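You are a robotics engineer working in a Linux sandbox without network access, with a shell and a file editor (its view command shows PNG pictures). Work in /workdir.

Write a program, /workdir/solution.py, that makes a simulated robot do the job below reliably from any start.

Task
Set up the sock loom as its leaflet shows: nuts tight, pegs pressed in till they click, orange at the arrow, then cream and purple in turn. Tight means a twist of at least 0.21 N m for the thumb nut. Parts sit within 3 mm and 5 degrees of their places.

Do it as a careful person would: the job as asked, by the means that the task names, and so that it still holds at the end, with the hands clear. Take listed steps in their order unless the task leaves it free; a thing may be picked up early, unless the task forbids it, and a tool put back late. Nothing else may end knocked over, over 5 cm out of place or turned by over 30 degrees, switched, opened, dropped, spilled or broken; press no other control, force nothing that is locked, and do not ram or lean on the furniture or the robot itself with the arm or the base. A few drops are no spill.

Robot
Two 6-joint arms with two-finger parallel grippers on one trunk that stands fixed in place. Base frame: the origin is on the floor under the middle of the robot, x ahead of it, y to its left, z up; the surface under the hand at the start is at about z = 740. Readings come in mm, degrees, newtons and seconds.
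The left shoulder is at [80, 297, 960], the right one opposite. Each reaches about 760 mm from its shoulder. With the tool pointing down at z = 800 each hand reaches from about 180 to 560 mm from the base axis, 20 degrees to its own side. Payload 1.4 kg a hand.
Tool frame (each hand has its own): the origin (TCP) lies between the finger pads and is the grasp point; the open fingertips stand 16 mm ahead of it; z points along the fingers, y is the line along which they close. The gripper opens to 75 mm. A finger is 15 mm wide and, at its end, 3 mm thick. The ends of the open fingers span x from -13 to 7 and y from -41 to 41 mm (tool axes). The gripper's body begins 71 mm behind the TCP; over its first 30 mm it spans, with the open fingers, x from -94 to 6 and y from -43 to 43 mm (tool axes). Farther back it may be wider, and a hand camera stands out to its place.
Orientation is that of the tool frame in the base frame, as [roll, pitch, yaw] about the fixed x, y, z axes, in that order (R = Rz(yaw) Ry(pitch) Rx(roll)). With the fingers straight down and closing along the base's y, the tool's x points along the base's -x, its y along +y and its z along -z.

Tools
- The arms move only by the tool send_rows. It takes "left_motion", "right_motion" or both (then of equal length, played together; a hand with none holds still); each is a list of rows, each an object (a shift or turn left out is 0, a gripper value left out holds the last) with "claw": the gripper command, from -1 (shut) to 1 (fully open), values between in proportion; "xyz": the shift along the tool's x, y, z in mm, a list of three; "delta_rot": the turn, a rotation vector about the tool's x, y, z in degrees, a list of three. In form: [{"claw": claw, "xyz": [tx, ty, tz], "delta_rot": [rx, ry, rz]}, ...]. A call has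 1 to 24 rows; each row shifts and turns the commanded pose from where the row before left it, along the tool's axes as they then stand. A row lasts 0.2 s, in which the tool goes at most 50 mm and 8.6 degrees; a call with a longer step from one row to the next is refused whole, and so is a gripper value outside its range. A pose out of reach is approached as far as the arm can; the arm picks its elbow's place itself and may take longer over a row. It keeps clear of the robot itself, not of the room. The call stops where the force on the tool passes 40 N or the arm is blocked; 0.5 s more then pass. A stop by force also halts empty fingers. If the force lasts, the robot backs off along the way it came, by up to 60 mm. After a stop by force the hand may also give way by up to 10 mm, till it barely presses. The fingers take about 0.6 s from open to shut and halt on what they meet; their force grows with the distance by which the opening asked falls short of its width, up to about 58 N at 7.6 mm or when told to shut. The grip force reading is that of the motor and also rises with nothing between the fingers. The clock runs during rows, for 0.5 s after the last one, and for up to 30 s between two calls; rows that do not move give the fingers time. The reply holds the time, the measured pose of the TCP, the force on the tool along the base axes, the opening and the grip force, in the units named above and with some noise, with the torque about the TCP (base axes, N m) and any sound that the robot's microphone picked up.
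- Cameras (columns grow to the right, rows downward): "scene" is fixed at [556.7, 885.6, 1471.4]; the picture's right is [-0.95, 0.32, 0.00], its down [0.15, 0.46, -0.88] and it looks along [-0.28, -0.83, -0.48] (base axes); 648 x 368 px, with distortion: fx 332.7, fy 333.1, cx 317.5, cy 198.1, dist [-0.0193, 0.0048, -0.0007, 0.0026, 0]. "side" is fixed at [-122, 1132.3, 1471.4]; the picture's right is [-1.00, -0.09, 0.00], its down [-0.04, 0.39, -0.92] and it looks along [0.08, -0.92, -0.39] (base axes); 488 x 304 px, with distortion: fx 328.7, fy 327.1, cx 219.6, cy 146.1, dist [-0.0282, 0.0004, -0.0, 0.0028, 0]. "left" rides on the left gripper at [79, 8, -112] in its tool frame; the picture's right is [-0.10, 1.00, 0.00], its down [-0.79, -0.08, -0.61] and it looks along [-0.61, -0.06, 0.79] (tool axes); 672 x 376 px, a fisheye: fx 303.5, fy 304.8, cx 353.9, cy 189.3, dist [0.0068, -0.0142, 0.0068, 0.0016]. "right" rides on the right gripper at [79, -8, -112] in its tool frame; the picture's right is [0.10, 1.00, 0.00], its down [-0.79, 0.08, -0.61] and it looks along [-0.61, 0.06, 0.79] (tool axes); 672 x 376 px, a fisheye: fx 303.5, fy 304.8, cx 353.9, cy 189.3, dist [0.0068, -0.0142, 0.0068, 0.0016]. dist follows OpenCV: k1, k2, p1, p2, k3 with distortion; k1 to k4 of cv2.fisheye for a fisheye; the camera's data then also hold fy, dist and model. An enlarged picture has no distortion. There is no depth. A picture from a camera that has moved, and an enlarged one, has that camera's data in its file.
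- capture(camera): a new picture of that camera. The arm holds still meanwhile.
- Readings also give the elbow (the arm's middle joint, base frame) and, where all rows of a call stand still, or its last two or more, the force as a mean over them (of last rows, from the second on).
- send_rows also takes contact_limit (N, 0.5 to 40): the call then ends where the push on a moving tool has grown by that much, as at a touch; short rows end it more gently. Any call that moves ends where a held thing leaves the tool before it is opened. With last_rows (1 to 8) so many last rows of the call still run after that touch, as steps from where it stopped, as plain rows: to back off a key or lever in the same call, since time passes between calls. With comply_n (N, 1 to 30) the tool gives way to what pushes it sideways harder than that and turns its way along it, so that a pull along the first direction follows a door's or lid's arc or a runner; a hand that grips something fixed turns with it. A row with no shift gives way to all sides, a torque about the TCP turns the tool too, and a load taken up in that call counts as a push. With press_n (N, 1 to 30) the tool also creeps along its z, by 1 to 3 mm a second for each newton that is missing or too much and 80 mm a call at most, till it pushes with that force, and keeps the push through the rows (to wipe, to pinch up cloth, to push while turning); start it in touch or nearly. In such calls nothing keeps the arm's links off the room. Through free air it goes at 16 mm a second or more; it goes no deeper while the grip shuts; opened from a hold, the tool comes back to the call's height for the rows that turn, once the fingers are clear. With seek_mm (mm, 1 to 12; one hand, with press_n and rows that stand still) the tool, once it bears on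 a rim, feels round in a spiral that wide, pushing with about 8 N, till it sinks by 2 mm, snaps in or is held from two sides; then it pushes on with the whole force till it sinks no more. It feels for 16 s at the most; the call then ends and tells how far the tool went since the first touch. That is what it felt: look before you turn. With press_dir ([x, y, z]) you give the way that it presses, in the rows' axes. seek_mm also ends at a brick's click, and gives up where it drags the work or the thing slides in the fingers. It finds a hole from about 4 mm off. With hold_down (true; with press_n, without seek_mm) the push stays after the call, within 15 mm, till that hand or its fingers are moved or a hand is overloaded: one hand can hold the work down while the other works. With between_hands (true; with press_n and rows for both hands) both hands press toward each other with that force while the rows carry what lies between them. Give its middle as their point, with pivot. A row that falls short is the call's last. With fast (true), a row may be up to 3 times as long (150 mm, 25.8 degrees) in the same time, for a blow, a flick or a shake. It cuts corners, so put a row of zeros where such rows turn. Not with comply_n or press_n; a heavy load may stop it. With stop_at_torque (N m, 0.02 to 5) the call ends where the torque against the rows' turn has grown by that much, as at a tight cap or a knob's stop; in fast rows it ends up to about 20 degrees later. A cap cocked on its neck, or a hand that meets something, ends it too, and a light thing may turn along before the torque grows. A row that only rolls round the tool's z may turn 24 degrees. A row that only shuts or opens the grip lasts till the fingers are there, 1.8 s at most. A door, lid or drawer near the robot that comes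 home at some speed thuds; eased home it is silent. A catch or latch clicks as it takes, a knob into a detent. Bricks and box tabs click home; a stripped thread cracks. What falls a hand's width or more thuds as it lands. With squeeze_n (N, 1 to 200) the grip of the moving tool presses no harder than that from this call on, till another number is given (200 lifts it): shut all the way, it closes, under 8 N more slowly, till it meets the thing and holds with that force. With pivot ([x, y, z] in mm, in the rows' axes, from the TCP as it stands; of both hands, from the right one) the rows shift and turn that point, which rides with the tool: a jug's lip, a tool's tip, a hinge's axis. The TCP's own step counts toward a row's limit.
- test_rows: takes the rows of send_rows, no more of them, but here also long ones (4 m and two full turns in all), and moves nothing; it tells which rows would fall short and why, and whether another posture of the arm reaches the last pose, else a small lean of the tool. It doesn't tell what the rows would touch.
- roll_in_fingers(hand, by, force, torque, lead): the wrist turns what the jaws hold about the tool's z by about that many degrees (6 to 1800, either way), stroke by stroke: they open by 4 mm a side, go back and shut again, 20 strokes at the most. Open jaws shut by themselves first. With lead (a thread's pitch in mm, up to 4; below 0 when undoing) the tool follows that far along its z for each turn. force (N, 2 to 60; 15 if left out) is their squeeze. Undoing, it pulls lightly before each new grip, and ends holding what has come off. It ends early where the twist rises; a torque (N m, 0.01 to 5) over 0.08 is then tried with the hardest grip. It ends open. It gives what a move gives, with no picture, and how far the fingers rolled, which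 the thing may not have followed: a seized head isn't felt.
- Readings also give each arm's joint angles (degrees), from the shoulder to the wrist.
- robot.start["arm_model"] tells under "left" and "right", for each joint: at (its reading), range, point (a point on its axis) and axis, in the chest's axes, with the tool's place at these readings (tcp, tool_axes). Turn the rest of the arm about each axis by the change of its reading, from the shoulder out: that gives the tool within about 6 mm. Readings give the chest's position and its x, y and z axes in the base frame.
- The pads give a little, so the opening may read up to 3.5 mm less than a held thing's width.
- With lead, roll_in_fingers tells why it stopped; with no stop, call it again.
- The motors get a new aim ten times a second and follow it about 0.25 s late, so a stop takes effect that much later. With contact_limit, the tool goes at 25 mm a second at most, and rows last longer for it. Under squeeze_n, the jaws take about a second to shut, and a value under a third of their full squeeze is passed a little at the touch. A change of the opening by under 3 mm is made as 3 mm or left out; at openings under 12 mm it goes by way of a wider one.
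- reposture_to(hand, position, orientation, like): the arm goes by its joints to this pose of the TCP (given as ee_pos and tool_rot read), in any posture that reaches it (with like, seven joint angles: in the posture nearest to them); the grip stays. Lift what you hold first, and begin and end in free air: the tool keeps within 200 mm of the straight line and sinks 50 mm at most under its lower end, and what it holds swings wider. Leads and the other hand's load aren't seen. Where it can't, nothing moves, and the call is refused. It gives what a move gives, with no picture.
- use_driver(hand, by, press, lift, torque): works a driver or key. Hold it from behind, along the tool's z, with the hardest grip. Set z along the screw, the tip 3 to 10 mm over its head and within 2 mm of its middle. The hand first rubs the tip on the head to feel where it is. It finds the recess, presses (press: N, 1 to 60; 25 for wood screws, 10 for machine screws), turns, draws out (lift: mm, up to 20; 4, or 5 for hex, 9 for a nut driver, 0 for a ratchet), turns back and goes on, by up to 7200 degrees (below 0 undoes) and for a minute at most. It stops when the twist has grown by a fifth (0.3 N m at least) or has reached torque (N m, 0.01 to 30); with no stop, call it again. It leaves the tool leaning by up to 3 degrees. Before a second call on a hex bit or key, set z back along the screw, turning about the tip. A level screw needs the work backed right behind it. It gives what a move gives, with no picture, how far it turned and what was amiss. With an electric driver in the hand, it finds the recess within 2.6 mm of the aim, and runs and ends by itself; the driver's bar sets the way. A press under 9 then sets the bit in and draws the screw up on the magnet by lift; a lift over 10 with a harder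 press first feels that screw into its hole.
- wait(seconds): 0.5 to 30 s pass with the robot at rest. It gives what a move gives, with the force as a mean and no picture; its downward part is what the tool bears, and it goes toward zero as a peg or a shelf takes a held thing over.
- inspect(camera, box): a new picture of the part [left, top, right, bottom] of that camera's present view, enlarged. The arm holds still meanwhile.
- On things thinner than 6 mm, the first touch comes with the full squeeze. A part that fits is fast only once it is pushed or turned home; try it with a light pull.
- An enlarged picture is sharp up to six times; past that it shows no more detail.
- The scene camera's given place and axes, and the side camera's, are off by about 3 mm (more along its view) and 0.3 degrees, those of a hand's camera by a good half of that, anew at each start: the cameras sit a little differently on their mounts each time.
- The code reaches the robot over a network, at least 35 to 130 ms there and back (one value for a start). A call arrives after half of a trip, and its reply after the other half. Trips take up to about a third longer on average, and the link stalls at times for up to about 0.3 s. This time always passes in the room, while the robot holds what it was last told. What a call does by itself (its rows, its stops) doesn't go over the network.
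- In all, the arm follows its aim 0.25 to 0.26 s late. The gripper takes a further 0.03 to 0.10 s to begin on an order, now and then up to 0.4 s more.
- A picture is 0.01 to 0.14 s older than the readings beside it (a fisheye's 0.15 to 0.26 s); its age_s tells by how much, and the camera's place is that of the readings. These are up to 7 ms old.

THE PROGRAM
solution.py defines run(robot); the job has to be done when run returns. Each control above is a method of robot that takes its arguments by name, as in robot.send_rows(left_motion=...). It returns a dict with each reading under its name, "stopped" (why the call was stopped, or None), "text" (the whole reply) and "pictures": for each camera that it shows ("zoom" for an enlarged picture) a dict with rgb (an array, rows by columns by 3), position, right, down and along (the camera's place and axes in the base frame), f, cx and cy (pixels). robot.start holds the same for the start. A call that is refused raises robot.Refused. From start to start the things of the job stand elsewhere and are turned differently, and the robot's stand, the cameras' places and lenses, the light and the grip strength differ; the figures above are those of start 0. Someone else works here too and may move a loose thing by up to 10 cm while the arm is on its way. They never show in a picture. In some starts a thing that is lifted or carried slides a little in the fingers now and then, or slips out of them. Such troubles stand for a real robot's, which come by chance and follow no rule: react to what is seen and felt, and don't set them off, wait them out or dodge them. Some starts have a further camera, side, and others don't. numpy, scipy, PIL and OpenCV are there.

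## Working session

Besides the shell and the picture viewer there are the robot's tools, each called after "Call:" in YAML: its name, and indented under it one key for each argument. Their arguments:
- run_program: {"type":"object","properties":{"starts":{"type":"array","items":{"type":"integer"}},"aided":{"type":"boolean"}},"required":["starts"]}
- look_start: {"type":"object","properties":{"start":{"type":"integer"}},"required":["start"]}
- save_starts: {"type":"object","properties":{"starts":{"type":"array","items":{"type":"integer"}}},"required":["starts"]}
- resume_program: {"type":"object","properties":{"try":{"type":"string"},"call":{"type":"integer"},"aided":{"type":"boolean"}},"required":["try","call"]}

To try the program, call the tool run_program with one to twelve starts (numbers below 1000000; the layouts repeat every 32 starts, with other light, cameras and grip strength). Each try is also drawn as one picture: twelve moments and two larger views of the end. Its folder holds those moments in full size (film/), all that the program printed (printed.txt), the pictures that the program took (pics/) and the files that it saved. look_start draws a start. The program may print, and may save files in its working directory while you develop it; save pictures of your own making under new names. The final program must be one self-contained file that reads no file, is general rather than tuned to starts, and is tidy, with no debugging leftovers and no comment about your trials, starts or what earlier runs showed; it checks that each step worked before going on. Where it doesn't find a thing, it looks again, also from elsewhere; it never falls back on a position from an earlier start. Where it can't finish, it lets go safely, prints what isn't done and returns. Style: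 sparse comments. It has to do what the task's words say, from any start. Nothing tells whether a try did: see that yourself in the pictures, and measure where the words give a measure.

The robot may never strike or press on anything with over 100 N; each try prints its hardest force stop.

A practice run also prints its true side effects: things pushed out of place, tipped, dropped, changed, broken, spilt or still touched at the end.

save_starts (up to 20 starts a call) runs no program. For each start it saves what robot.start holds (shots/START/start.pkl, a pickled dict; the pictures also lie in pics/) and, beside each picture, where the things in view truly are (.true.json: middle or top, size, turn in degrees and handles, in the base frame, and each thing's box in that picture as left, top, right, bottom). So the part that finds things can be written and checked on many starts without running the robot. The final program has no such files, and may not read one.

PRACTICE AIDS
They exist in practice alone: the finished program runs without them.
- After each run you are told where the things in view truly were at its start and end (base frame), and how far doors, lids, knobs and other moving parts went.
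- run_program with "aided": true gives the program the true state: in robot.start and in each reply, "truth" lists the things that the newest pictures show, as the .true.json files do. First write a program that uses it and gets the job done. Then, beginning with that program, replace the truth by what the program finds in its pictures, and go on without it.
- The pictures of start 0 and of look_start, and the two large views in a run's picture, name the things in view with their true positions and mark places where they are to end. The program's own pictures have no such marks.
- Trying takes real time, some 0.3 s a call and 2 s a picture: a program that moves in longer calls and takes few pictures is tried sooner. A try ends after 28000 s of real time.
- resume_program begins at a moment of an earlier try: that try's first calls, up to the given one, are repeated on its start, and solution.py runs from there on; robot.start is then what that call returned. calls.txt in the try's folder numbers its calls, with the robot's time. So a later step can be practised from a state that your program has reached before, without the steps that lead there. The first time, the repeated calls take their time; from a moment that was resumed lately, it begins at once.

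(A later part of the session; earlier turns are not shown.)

View /workdir/v/b.png

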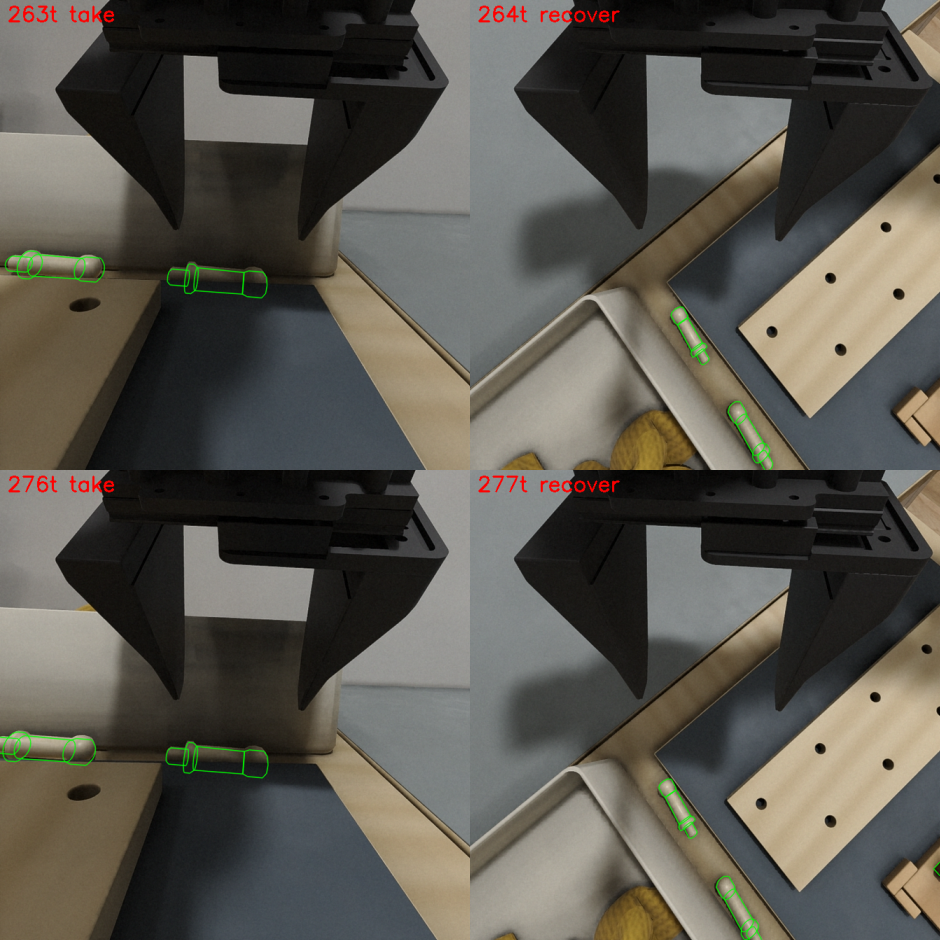

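View /workdir/v/a.png

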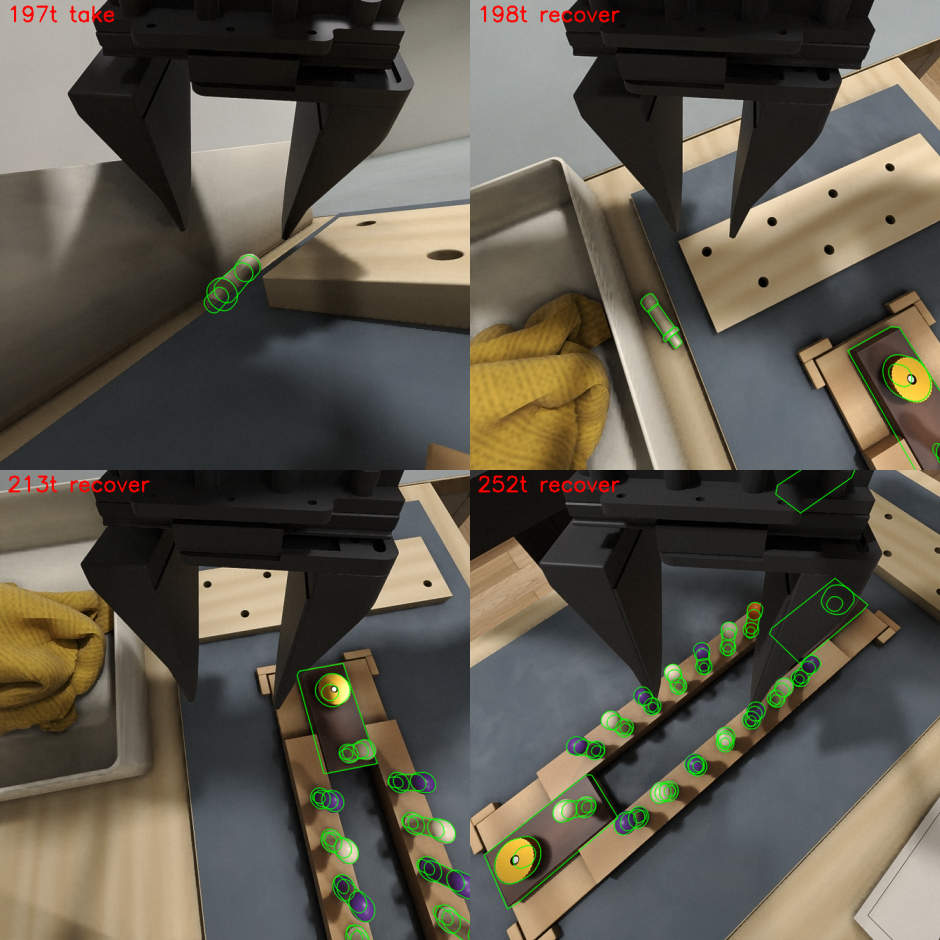

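View /workdir/v/c.png

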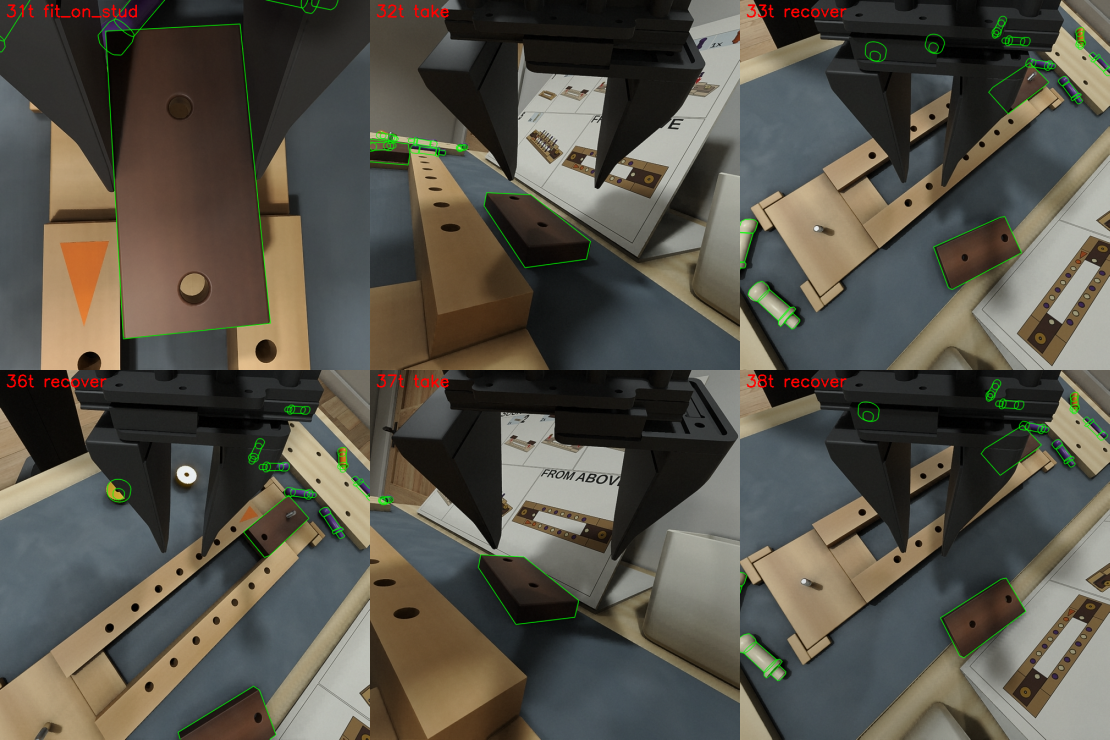

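```bash
cd /workdir && ls && wc -l src/*.py && cat build.sh
```

```text
__pycache__
an1.py
an2.py
an3.py
arm0.py
build.sh
cal0.py
dbg.py
dbg2.py
ds.py
dv.py
f1.py
f2.py
f3.py
f4.py
f5.py
f6.py
f7.py
f8.py
kin.py
lg.py
mont.py
old
ortho.py
p1.py
p2.py
p3.py
p4.py
ph.py
pics
pk.py
pl.py
runs
shots
solution.py
src
start0
t1.py
t10.py
t11.py
t12.py
t13.py
t2.py
t3.py
t4.py
t5.py
t6.py
t7.py
t8.py
t9.py
truth.py
v
vw.py
x10.py
x11.py
x12.py
x13.py
x14.py
x7.py
x8.py
x9.py
xc.py
xl.py
  145 src/a_kin.py
  160 src/b_world.py
  177 src/c_view.py
  230 src/d_find.py
  370 src/e_arm.py
  225 src/f_plan.py
  613 src/g_job.py
 1920 total
#!/bin/sh
cd /workdir; cat src/*.py "$@" > solution.py; python3 -m py_compile solution.py
```

```bash
cd /workdir && cat src/a_kin.py src/b_world.py src/c_view.py
```

```text
"""Sets up the sock loom: two bridges, two thumb nuts, then sixteen pegs, in the leaflet's order.

Lengths are mm and angles degrees. The scene frame has the base's axes and its origin under the loom's middle.
"""
import contextlib
import itertools
from collections import namedtuple

import cv2
import numpy as np
from numpy.linalg import norm
from scipy.spatial.transform import Rotation

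UP = np.array([0.0, 0.0, 1.0])
DOWN = np.diag([-1.0, 1.0, -1.0])


class Trouble(Exception):
    """A step did not work; the caller looks again and retries."""


def unit(v):
    return np.asarray(v, float) / norm(v, axis=-1, keepdims=True)


def expm(v):
    return Rotation.from_rotvec(v).as_matrix()


def logm(R):
    return Rotation.from_matrix(R).as_rotvec()


def rot(axis, degrees):
    a = np.radians(np.asarray(degrees, float))
    i = 'xyz'.index(axis)
    j, k = (i + 1) % 3, (i + 2) % 3
    R = np.zeros(a.shape + (3, 3))
    R[..., i, i] = 1
    R[..., j, j] = R[..., k, k] = np.cos(a)
    R[..., j, k], R[..., k, j] = -np.sin(a), np.sin(a)
    return R


def apply(R, v):
    return (R @ np.asarray(v, float)[..., None])[..., 0]


def place(p, R, points):
    return p[..., None, :] + points @ np.swapaxes(R, -1, -2)


def grid(*axes):
    return [g.ravel() for g in np.meshgrid(*[np.asarray(a, float) for a in axes], indexing='ij')]


def heading(v):
    return np.degrees(np.arctan2(v[..., 1], v[..., 0]))


def tool(yaw=0.0, lean=0.0, side=0.0):
    """Fingers down; a lean swings them towards yaw and lowers the camera, side tilts the closing line."""
    return rot('z', yaw) @ rot('x', side) @ rot('y', -np.asarray(lean, float)) @ DOWN


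# ---------------------------------------------------------------- kinematics

SIDE = {'left': 1.0, 'right': -1.0}
Q_LO = np.array([-148.0, -88, 20, -88, 2, -118])
Q_HI = np.array([173.0, 118, 175, 88, 178, 118])
TCP = np.array([44.0, 0, 166.3])


def foot(hand):
    return np.array([60.0, 300 * SIDE[hand], 960])


def chain(hand, q):
    s = SIDE[hand]
    R0 = rot('z', -s * q[..., 0])
    R1 = R0 @ rot('y', q[..., 1])
    R2 = R1 @ rot('y', q[..., 2] - 90)
    R3 = R2 @ rot('y', q[..., 3] - 90)
    R4 = R3 @ rot('x', s * (q[..., 4] - 90))
    R = R4 @ rot('z', s * q[..., 5]) @ DOWN
    shoulder = foot(hand) + R0 @ [20.0, 0, 0]
    elbow = shoulder + R1 @ [0, 0, 264.0]
    wrist = elbow + R2 @ [245.0, 0, 60]
    cuff = wrist + R3 @ [0, 0, -74.0]
    axes = [-s * R0[..., 2], R0[..., 1], R0[..., 1], R0[..., 1], s * R3[..., 0], s * R4[..., 2]]
    return cuff + R @ TCP, R, [foot(hand), shoulder, elbow, wrist, cuff, cuff], axes, (R1, R2, R3)


def fk(hand, q):
    return chain(hand, q)[:2]


def ik(hand, p, R):
    s = SIDE[hand]
    w = p - R @ TCP - foot(hand)
    yaw = heading(w)
    L = rot('z', -yaw) @ R @ DOWN
    pitch = np.arctan2(L[..., 0, 2], L[..., 2, 2])
    tilt = np.degrees(-np.arcsin(np.clip(L[..., 1, 2], -1, 1)))
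    roll = np.degrees(np.arctan2(L[..., 1, 0], L[..., 1, 1]))
    x = np.hypot(w[..., 0], w[..., 1]) - 20 + 74 * np.sin(pitch)
    z = w[..., 2] + 74 * np.cos(pitch)
    upper, fore, d = 264.0, np.hypot(245, 60), np.hypot(x, z)
    bend = np.arccos(np.clip((d * d - upper ** 2 - fore ** 2) / (2 * upper * fore), -1, 1))
    q1 = np.degrees(np.arctan2(x, z) - np.arctan2(fore * np.sin(bend), upper + fore * np.cos(bend)))
    q2 = np.degrees(bend + np.arctan2(60, 245))
    return np.stack([-s * yaw, q1, q2, np.degrees(pitch) - q1 - q2 + 180, 90 + s * tilt, s * roll], -1)


def gravity(hand, q):
    _, R, (_, shoulder, elbow, wrist, cuff, _), axes, _ = chain(hand, q)
    masses = [(1.2, (shoulder + elbow) / 2, 1), (1.0, (elbow + wrist) / 2, 2), (0.4, (wrist + cuff) / 2, 3),
              (0.9, cuff + R @ [10, 0, 50.0], 5)]
    torque = np.zeros(np.shape(q))
    for j, at in enumerate((shoulder, elbow, wrist, cuff, cuff), 1):
        arm = sum(0.0098 * mass * (centre - at) for mass, centre, last in masses if last >= j)
        torque[..., j] = arm[..., 0] * axes[j][..., 1] - arm[..., 1] * axes[j][..., 0]
    return torque


# The read pose is off the true one by joint errors (offset, sine, cosine, sag) and small link errors.
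Q_MID = np.array([15.0, 35, 85, 50, 90, 0])
LOOM_GUESS = np.array([490.0, -140, 0])
ERROR_SD = np.r_[2.5, 1.5, 1.0, 0.01, 2.5, 2.5, 1.5, 0.4, 3.0, 2.5, 1.5, 0.5, 3.0, 2.0, 1.5, 1.2, 2.5, 1.0, 1.5, 2.0,
                 3.0, 0.3, 0.3, 2.0, 120, 120, 5, [0.7] * 3, [1.5] * 3, [0.3] * 3, [2.0] * 9]
ORIGIN, AT_TOOL = slice(24, 27), slice(30, 33)
BOARD_DRIFT = np.r_[np.zeros(24), 0.35, 0.35, 0, 0, 0, 0.03, np.zeros(15)]


def true_pose(hand, q, errors):
    a = np.radians(q - Q_MID)
    terms = np.stack([np.ones_like(a), np.sin(a), np.cos(a) - 1, gravity(hand, q)], -1)
    shape = errors.shape[:-1]
    shift, lean, at_tool, twist, *at_links = np.moveaxis(errors[..., 24:].reshape(shape + (7, 3)), -2, 0)
    p, R, _, _, links = chain(hand, q + (terms * errors[..., :24].reshape(shape + (6, 4))).sum(-1))
    p = p + apply(R, at_tool) + sum(apply(L, d) for L, d in zip(links, at_links))
    lean = expm(np.radians(lean))
    return apply(lean, p - foot(hand)) + foot(hand) + shift - LOOM_GUESS, lean @ R @ expm(np.radians(twist))


# ---------------------------------------------------------------- the kit and the hand

TABLE_Z, MAT_Z, PLATE_Z, RACK_Z, RAIL_Z, STUD_Z = 740.0, 751.0, 759.0, 763.0, 771.0, 785.0


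def mirrored(x0, x1, y0, y1, top):
    return [(x0, x1, y0, y1, top), (x0, x1, -y1, -y0, top)]


MAT = (-198.7, 138.9, -409, 409, MAT_Z)
RACKS = mirrored(-165.4, 113.4, 255, 340, RACK_Z)
RAILS = [(-50, -22, -140, 140, RAIL_Z), (22, 50, -140, 140, RAIL_Z)]
PLATES = mirrored(-50, 50, 140, 205, PLATE_Z) + mirrored(-22, 22, 107, 140, PLATE_Z)
BRACKETS = mirrored(-58, -30, 186, 213, PLATE_Z) + mirrored(30, 58, 186, 213, PLATE_Z)
GROUND = np.array([(-240, 500, -900, 450, TABLE_Z), MAT] + RACKS + RAILS + PLATES + BRACKETS, float)
BACKDROP = np.array([(168, 500, -450, 330, 815), (192, 500, -130, 330, 1080)], float)
TRUNK = np.array([(-100, 160, -420, 420, 850)], float)  # the robot's plate, in the base frame
STUDS = np.array([(0, 173, STUD_Z), (0, -173, STUD_Z)])
RAIL_HOLES = np.array([(x, y, RAIL_Z) for x in (-33, 33) for y in range(90, -91, -30)])
RACK_HOLES = np.array([(x + 68 * k, s * y, RACK_Z) for s in (1, -1) for x, y in ((-145, 275), (-111, 320)) for k in range(4)])
HOLES = np.vstack([RAIL_HOLES, RACK_HOLES])


def lathe(*profile):
    t = np.radians(np.arange(0, 360, 15))
    return np.vstack([np.c_[r * np.cos(t), r * np.sin(t), np.full(len(t), z)] for z, r in profile])


def block(x0, x1, y0, y1, top, bottom):
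    return np.stack(grid((x0, x1), (y0, y1), (bottom, top)), -1)


# Convex pieces. A peg's origin is its head's middle, with z towards the head; a bridge's is the top of its stud hole,
# with x towards its peg hole; a nut's is the middle of its top.
PEG_TIP, PEG_COLLAR, HEAD, HOLE_SPAN = -45.8, -35.8, 6.5, 54.0
SHAPES = {
    'peg': [lathe((PEG_TIP, 3), (-44.6, 4.05), (PEG_COLLAR, 4.05)), lathe((PEG_COLLAR, 7.5), (-33.3, 7.5), (-31.3, 5.85)),
            lathe((-31.3, 5.85), (-6.3, 5.5)), lathe((-6.3, 5.5), (-3.8, HEAD), (3.7, HEAD), (5.6, 4.2), (6.2, 0.3))],
    'bridge': [block(-26, 66, -21.5, 21.5, 0, -12)],
    'nut': [lathe((-10, 13.85), (0, 13.85)), lathe((-15, 7), (-10, 7))]}


def beads(start, end, radius, count):
    return np.c_[np.linspace(start, end, count), np.full(count, radius)]


BEADS = {
    'peg': np.vstack([beads((0, 0, 0), (0, 0, -34), 7.2, 2), beads((0, 0, -7), (0, 0, -27), 5.8, 5), beads((0, 0, -42), 0, 4, 1)]),
    'bridge': np.vstack([beads((-20, y, -6), (60, y, -6), 6.5, 11) for y in (-15, 0, 15)]),
    'nut': np.c_[lathe((-7.5, 7))[::3], np.full(8, 7.5)]}


class Thing:
    def __init__(self, kind, colour, p, R, score=1.0, seen=1.0, refused=()):
        self.kind, self.colour, self.p, self.R = kind, colour, np.array(p, float), R
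        self.score, self.seen, self.refused = score, seen, refused
        self.fixed, self.trust = False, 1

    def moved(self, p, R):
        return Thing(self.kind, self.colour, p, R, self.score, self.seen, self.refused)

    def swung(self, degrees):
        return self.moved(self.p, rot('y', degrees) @ self.R)

    def carried(self, p, R):
        return self.moved(p + R @ self.p, R @ self.R)

    def within(self, p, R):
        return self.moved(R.T @ (self.p - p), R.T @ self.R)

    def standing(self):
        return self.kind == 'peg' and self.R[2, 2] > 0.8

    def doubtful(self):
        return self.trust < 2 and not self.standing()

    def at(self, *local):
        return self.p + self.R @ local

    def middle(self):
        return self.at(*{'peg': (0, 0, -19.8), 'bridge': (20, 0, -6), 'nut': (0, 0, -7)}[self.kind])

    def foot(self):
        return self.at(0, 0, {'peg': PEG_TIP, 'bridge': -12, 'nut': -15}[self.kind])

    def beads(self):
        return np.c_[place(self.p, self.R, BEADS[self.kind][:, :3]), BEADS[self.kind][:, 3]]


def floor_at(P):
    x, y = P[..., :1], P[..., 1:2]
    over = (x >= GROUND[:, 0]) & (x <= GROUND[:, 1]) & (y >= GROUND[:, 2]) & (y <= GROUND[:, 3])
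    return np.where(over, GROUND[:, 4], TABLE_Z).max(-1)


def on_table(P, inset):
    return (P[..., 0] > -240 + inset) & (P[..., 0] < 172 - inset) & (P[..., 1] > -520 + inset) & (P[..., 1] < 450 - inset)


def over_loom(P, margin=0):
    return np.all(np.abs(P[..., :2]) < np.array([50, 205]) + margin, -1)


def rim(x0, x1, y0, y1, top):
    """Points along the free edges of a box's top, each with its outward normal."""
    corners = np.array([(x0, y0, top), (x1, y0, top), (x1, y1, top), (x0, y1, top)])
    for a, b in zip(corners, np.roll(corners, -1, 0)):
        out = np.cross(unit(b - a), UP)
        yield from (np.r_[P, out] for P in np.linspace(a, b, int(norm(b - a) / 8) + 2)[1:-1] if floor_at(P + 3 * out) < top)


EDGES = np.array([edge for box in RACKS + RAILS + PLATES[:2] + [MAT] for edge in rim(*box)])


def box_gap(P, boxes):
    x, y, z = P[..., :1], P[..., 1:2], P[..., 2:]
    d = [np.maximum(boxes[:, 0] - x, x - boxes[:, 1]), np.maximum(boxes[:, 2] - y, y - boxes[:, 3]), z - boxes[:, 4]]
    outside = np.sqrt(sum(np.maximum(v, 0) ** 2 for v in d))
    return (outside + np.minimum(np.maximum(np.maximum(d[0], d[1]), d[2]), 0)).min(-1)


def bead_gap(P, things):
    studs = [beads(s - 3 * UP, s - 19 * UP, 3.5, 5) for s in STUDS]
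    spheres = np.vstack(studs + [t.beads() for t in things])
    gap = np.full(P.shape[:-1], 40.0)
    low = P[..., 2] < spheres[:, 2].max() + 47
    if low.any():
        Q = P[low]
        near = spheres[np.all((spheres[:, :2] > Q[:, :2].min(0) - 47) & (spheres[:, :2] < Q[:, :2].max(0) + 47), 1)]
        squares = (Q ** 2).sum(1)[:, None] - 2 * Q @ near[:, :3].T + (near[:, :3] ** 2).sum(1)
        gap[low] = (np.sqrt(np.abs(squares)) - near[:, 3]).min(1, initial=40.0)
    return gap


def finger(heights):
    """Corners of the finger's cross-sections, with y measured outwards from its pad."""
    z = np.asarray(heights, float)
    back = np.interp(z, (-60, -51, -46, -33, 0, 16), (-97, -97, -75, -50, -20, -7))
    thick = np.interp(z, (-50, -12, 0, 16), (22, 7, 4.7, 2.5))
    return np.vstack([np.c_[6 + (back - 6) * a, thick * b, z] for a in (0, 0.5, 1) for b in (0, 1)])


FINGER = np.vstack([finger((16, 11, 5, -2, -10, -21, -33, -46, -55)), finger((-16, -27, -40, -48.5))[16:]])
HOUSING = np.vstack([block(-97, 6, -45, 45, -58, -100), block(-45, 6, -20, 20, -62, -100), block(73, 96, -20, 20, -103, -127),
                     np.stack(grid((-97, -80), range(-33, 34, 11), [-62]), -1)])

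FINGER_OUTLINE = np.array([(6.3, 7.2, -13.7), (6.3, 5, -1.7), (6.3, 2.3, 14.3), (6.3, 0, 14.3), (-6.9, 0, 14.3), (-19.6, 0, -1.7)])


def hand_points(opening):
    sides = np.repeat([1, -1, 0], [len(FINGER), len(FINGER), len(HOUSING)])
    return np.vstack([FINGER, FINGER * [1, -1, 1], HOUSING]) + np.multiply.outer(opening, np.outer(sides, [0, 0.5, 0]))


def camera_mount(hand):
    s = SIDE[hand]
    axes = np.array([[-0.0975 * s, 0.9952, 0], [-0.7867, -0.077 * s, -0.6126], [-0.6097, -0.0597 * s, 0.7903]])
    return np.array([79.05, 7.77 * s, -112.4]), expm(logm(axes.T))


# ---------------------------------------------------------------- pictures

MAT_HUE = np.array([-0.1, 0.05])
CONTRAST = np.array([[0.33, 1.5, 0.6], [0.33, 0, -1.2], [0.33, -1.5, 0.6]], np.float32)


def sample(image, uv):
    flat = np.asarray(uv, np.float32).reshape(-1, 2)
    padded = np.pad(flat, ((0, -len(flat) % 512 + 512), (0, 0))).reshape(-1, 512, 2)
    out = cv2.remap(image, padded, None, cv2.INTER_LINEAR, borderMode=cv2.BORDER_REPLICATE)
    return out.reshape((-1,) + image.shape[2:])[:len(flat)].reshape(np.shape(uv)[:-1] + image.shape[2:])


def ramp(value, zero, one):
    return np.clip((value - zero) / (one - zero), 0, 1)


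class View:
    def __init__(self, picture, mount, opening):
        self.rgb = cv2.GaussianBlur(picture['rgb'].astype(np.float32), (0, 0), 0.8)
        self.f, self.centre = picture['f'], np.array([picture['cx'], picture['cy']])
        self.pos, self.axes = mount
        free = np.zeros(self.rgb.shape[:2], np.uint8)
        free[3:-3, 3:-3] = 1
        pieces = [(finger(z) + [0, opening / 2, 0]) * [1, s, 1] for z in ((16, 0, -12), (-12, -33, -60)) for s in (1, -1)]
        for piece in pieces + [block(-97, 8, -62, 62, -60, -100)]:
            cv2.fillConvexPoly(free, cv2.convexHull(self.project(piece).astype(np.int32)), 0)
        self.free = cv2.erode(free, np.ones((int(self.f / 45) | 1,) * 2, np.uint8)).astype(np.float32)

    def balance(self, tint):
        """Takes the camera's colour cast from the mat, if enough of it shows, and returns it."""
        logs = np.log(self.rgb + 8)
        hue = logs[..., ::2] - logs[..., 1:2] - MAT_HUE
        P = np.stack(grid(range(-195, 135, 8), range(-400, 400, 8), [MAT_Z]), -1)
        seen = sample(hue, self.project(P[self.sees(P) & (floor_at(P) == MAT_Z)]))
        seen = seen[(np.abs(seen).max(1, initial=0) < 0.2) & (seen[:, 0] - seen[:, 1] < 0.17)]
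        tint = np.median(seen, 0) if len(seen) > 100 else tint
        red, blue = np.moveaxis((hue - tint + MAT_HUE).astype(np.float32), -1, 0)
        warm = red - blue
        self.like = {
            'purple': ramp(red + blue, 0.1, 0.45) * ramp(blue, 0, 0.12), 'orange': ramp(red, 0.4, 0.6) * ramp(blue, -0.3, -0.5),
            'cream': ramp(warm, -0.08, 0.03) * ramp(warm, 0.5, 0.35) * ramp(red + blue, 0.1, 0),
            'brass': np.maximum(ramp(blue, -0.5, -0.8) * ramp(red, 0.55, 0.4), ramp(self.rgb[..., :2].min(2), 225, 245)),
            'brown': ramp(red, 0.02, 0.12) * ramp(red + blue, -0.1, -0.03) * ramp(blue, 0.15, 0.03) * ramp(red, 0.7, 0.55)}
        return tint

    def slopes(self):
        return np.hypot(*np.gradient(np.log(self.rgb + 14).mean(2)))

    def scale(self, P):
        return self.f / max((P - self.pos) @ self.axes[:, 2], 30.0)

    def project(self, P):
        X = (P - self.pos) @ self.axes
        return X[..., :2] / np.maximum(X[..., 2:], 1.0) * self.f + self.centre

    def sees(self, P):
        return sample(self.free, self.project(P)) > 0.99

    def on_plane(self, uv, z):
        d = (np.asarray(uv, float) - self.centre) / self.f
        ray = np.concatenate([d, np.ones(d.shape[:-1] + (1,))], -1) @ self.axes.T
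        return self.pos + ray * ((z - self.pos[2]) / np.minimum(ray[..., 2:], -1e-3))


def pixel_jacobian(f, pos, axes, P, pivot):
    """Pixels of P, and how they move as P shifts and turns about pivot."""
    X = (P - pos) @ axes
    depth = np.maximum(X[:, 2], 30.0)
    uv = X[:, :2] / depth[:, None]
    D = np.zeros((len(P), 2, 3))
    D[:, 0, 0] = D[:, 1, 1] = 1
    D[:, :, 2] = -uv
    D = D * (f / depth)[:, None, None] @ axes.T
    return uv * f, np.concatenate([D, np.cross((P - pivot)[:, None], D)], 2)


def dark_spots(view):
    red = view.rgb[..., 0]
    size = int(np.clip(15 * view.f / max(view.pos[2] - RAIL_Z, 90), 15, 121)) | 1
    ground = cv2.morphologyEx(red, cv2.MORPH_CLOSE, np.ones((size, size), np.uint8))
    t = np.radians(np.arange(0, 360, 15))
    spots = []
    for level in (0.62, 0.75):
        for contour in cv2.findContours((red < level * ground).astype(np.uint8), cv2.RETR_LIST, cv2.CHAIN_APPROX_NONE)[0]:
            area = cv2.contourArea(contour)
            if not 15 < area < size * size or len(contour) < 8:
                continue
            (x, y), (a, b), turn = cv2.fitEllipse(contour)
            known = any(np.hypot(x - s[0], y - s[1]) < a / 2 for s in spots)
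            if known or abs(area / (np.pi * a * b / 4 + 1e-9) - 1) > 0.08 or a < 0.33 * b:
                continue
            pad = 3 + 0.08 * a
            ring = np.c_[(a / 2 + pad) * np.cos(t), (b / 2 + pad) * np.sin(t)] @ rot('z', turn)[:2, :2].T + [x, y]
            rim = sample(view.rgb, ring)
            inside = ring.min() > 0 and np.all(ring.max(0) < np.array(red.shape[::-1]) - 1)
            if inside and np.all(rim[:, 0] > 0.93 * rim[:, 2]) and rim[:, 0].min() > 0.55 * np.median(rim[:, 0]):
                spots.append((x, y, b))
    return np.array(spots).reshape(-1, 3)


def hole_misfit(view, seen, holes):
    """How the holes' pixels move with the camera, and how far off they are, both in units of their noise."""
    uv, J = pixel_jacobian(view.f, view.pos, view.axes, holes, view.pos)
    return -J.reshape(-1, 6) / 0.3, (seen - view.centre - uv).ravel() / 0.3


def edge_misfit(view, cov, reach):
    """The same for the top edges of the bright wood and the dark mat, where they are foreseen well enough."""
    P, out = EDGES[:, :3], EDGES[:, 3:]
    sight = unit(view.pos - P)
    useful = view.sees(P) & (sight[:, 2] > 0.45) & ((P[:, 2] > MAT_Z) | ((sight * out).sum(1) < -0.05))
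    P, out = P[useful], out[useful]
    uv, J = pixel_jacobian(view.f, view.pos, view.axes, P, view.pos)
    normals = unit(apply(J[..., :3], np.cross(UP, out)))[:, ::-1] * [1, -1]
    scale = (normals * apply(J[..., :3], out)).sum(1)
    J = -np.einsum('ij,ijk->ik', normals, J) / scale[:, None]
    t = np.arange(-reach - 0.4, reach + 0.41, 0.1)
    light = sample(view.rgb[..., 0], view.project(P[:, None] + t[:, None] * out[:, None])) + 14
    drop = (light[:, :-8] - light[:, 8:]) / light.max(1, keepdims=True) * np.where(P[:, 2:] > MAT_Z, 1, -1)
    k = drop.argmax(1)
    good = (drop.max(1) > 0.05 * np.abs(scale).clip(1, 3)) & (k > 0) & (k < drop.shape[1] - 1) & ((J @ cov * J).sum(1) < 2.5 ** 2)
    noise = np.hypot(0.5, 0.8 / scale)
    return (J / noise[:, None])[good], (t[k + 4] / noise)[good]


def match_holes(view, cov, spots):
    """Pairs dark spots with the kit's holes, growing each guess as far as one camera pose explains it."""
    info = np.linalg.inv(cov)

    def predict(d, P):
        pos = view.pos + d[:3]
        uv, J = pixel_jacobian(view.f, pos, expm(d[3:]) @ view.axes, P, pos)
        return uv + view.centre, -J

    def fit(pairs, d, steps):
        seen, holes = np.array(pairs).T
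        for _ in range(steps):
            uv, J = predict(d, HOLES[holes])
            J, r = J.reshape(-1, 6) / 0.3, (spots[seen, :2] - uv).ravel() / 0.3
            post = np.linalg.inv(info + J.T @ J)
            step = post @ (J.T @ r - info @ d)
            step /= max(1.0, norm(step[3:]) / 0.2)
            d = d + step
        return d, post, np.sum((r - J @ step) ** 2) + d @ info @ d

    def distances(d, post):
        uv, J = predict(d, HOLES)
        S = J @ post @ J.transpose(0, 2, 1)
        S = S + np.eye(2) * (0.6 + 0.05 * np.sqrt(S[:, 0, 0] + S[:, 1, 1]))[:, None, None] ** 2
        r = spots[:, None, :2] - uv
        m = np.einsum('ijk,jkl,ijl->ij', r, np.linalg.inv(S), r)
        m[:, (HOLES - view.pos - d[:3]) @ view.axes[:, 2] < 40] = np.inf
        return m, np.log(np.linalg.det(S))

    first = distances(np.zeros(6), cov)[0]
    guesses = []
    for i in np.argsort(1e3 * (first.min(1) > 16) - spots[:, 2])[::max(1, len(spots) // 5)]:
        for j in np.nonzero(first[i] < 16)[0]:
            if any((i, j) in pairs for _, pairs in guesses):
                continue
            pairs, d = [(i, j)], np.zeros(6)
            while True:
                d, post, misfit = fit(pairs, d, 3 if len(pairs) < 3 else 1)
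                m, spread = distances(d, post)
                m[[a for a, _ in pairs]] = m[:, [b for _, b in pairs]] = np.inf
                if misfit > 60 + 8 * len(pairs) or m.min() > 14:
                    break
                pairs.append(np.unravel_index(np.where(m <= 14, m + spread, np.inf).argmin(), m.shape))
            d, post, misfit = fit(pairs, d, 3)
            guesses.append((9 * len(pairs) - misfit / 2 + np.linalg.slogdet(post @ info)[1] / 2, pairs))
    guesses.sort(key=lambda g: -g[0])
    if not guesses or any(score > guesses[0][0] - 5 and not set(pairs) & set(guesses[0][1]) for score, pairs in guesses[1:]):
        return 0.0, []
    return guesses[0]
```

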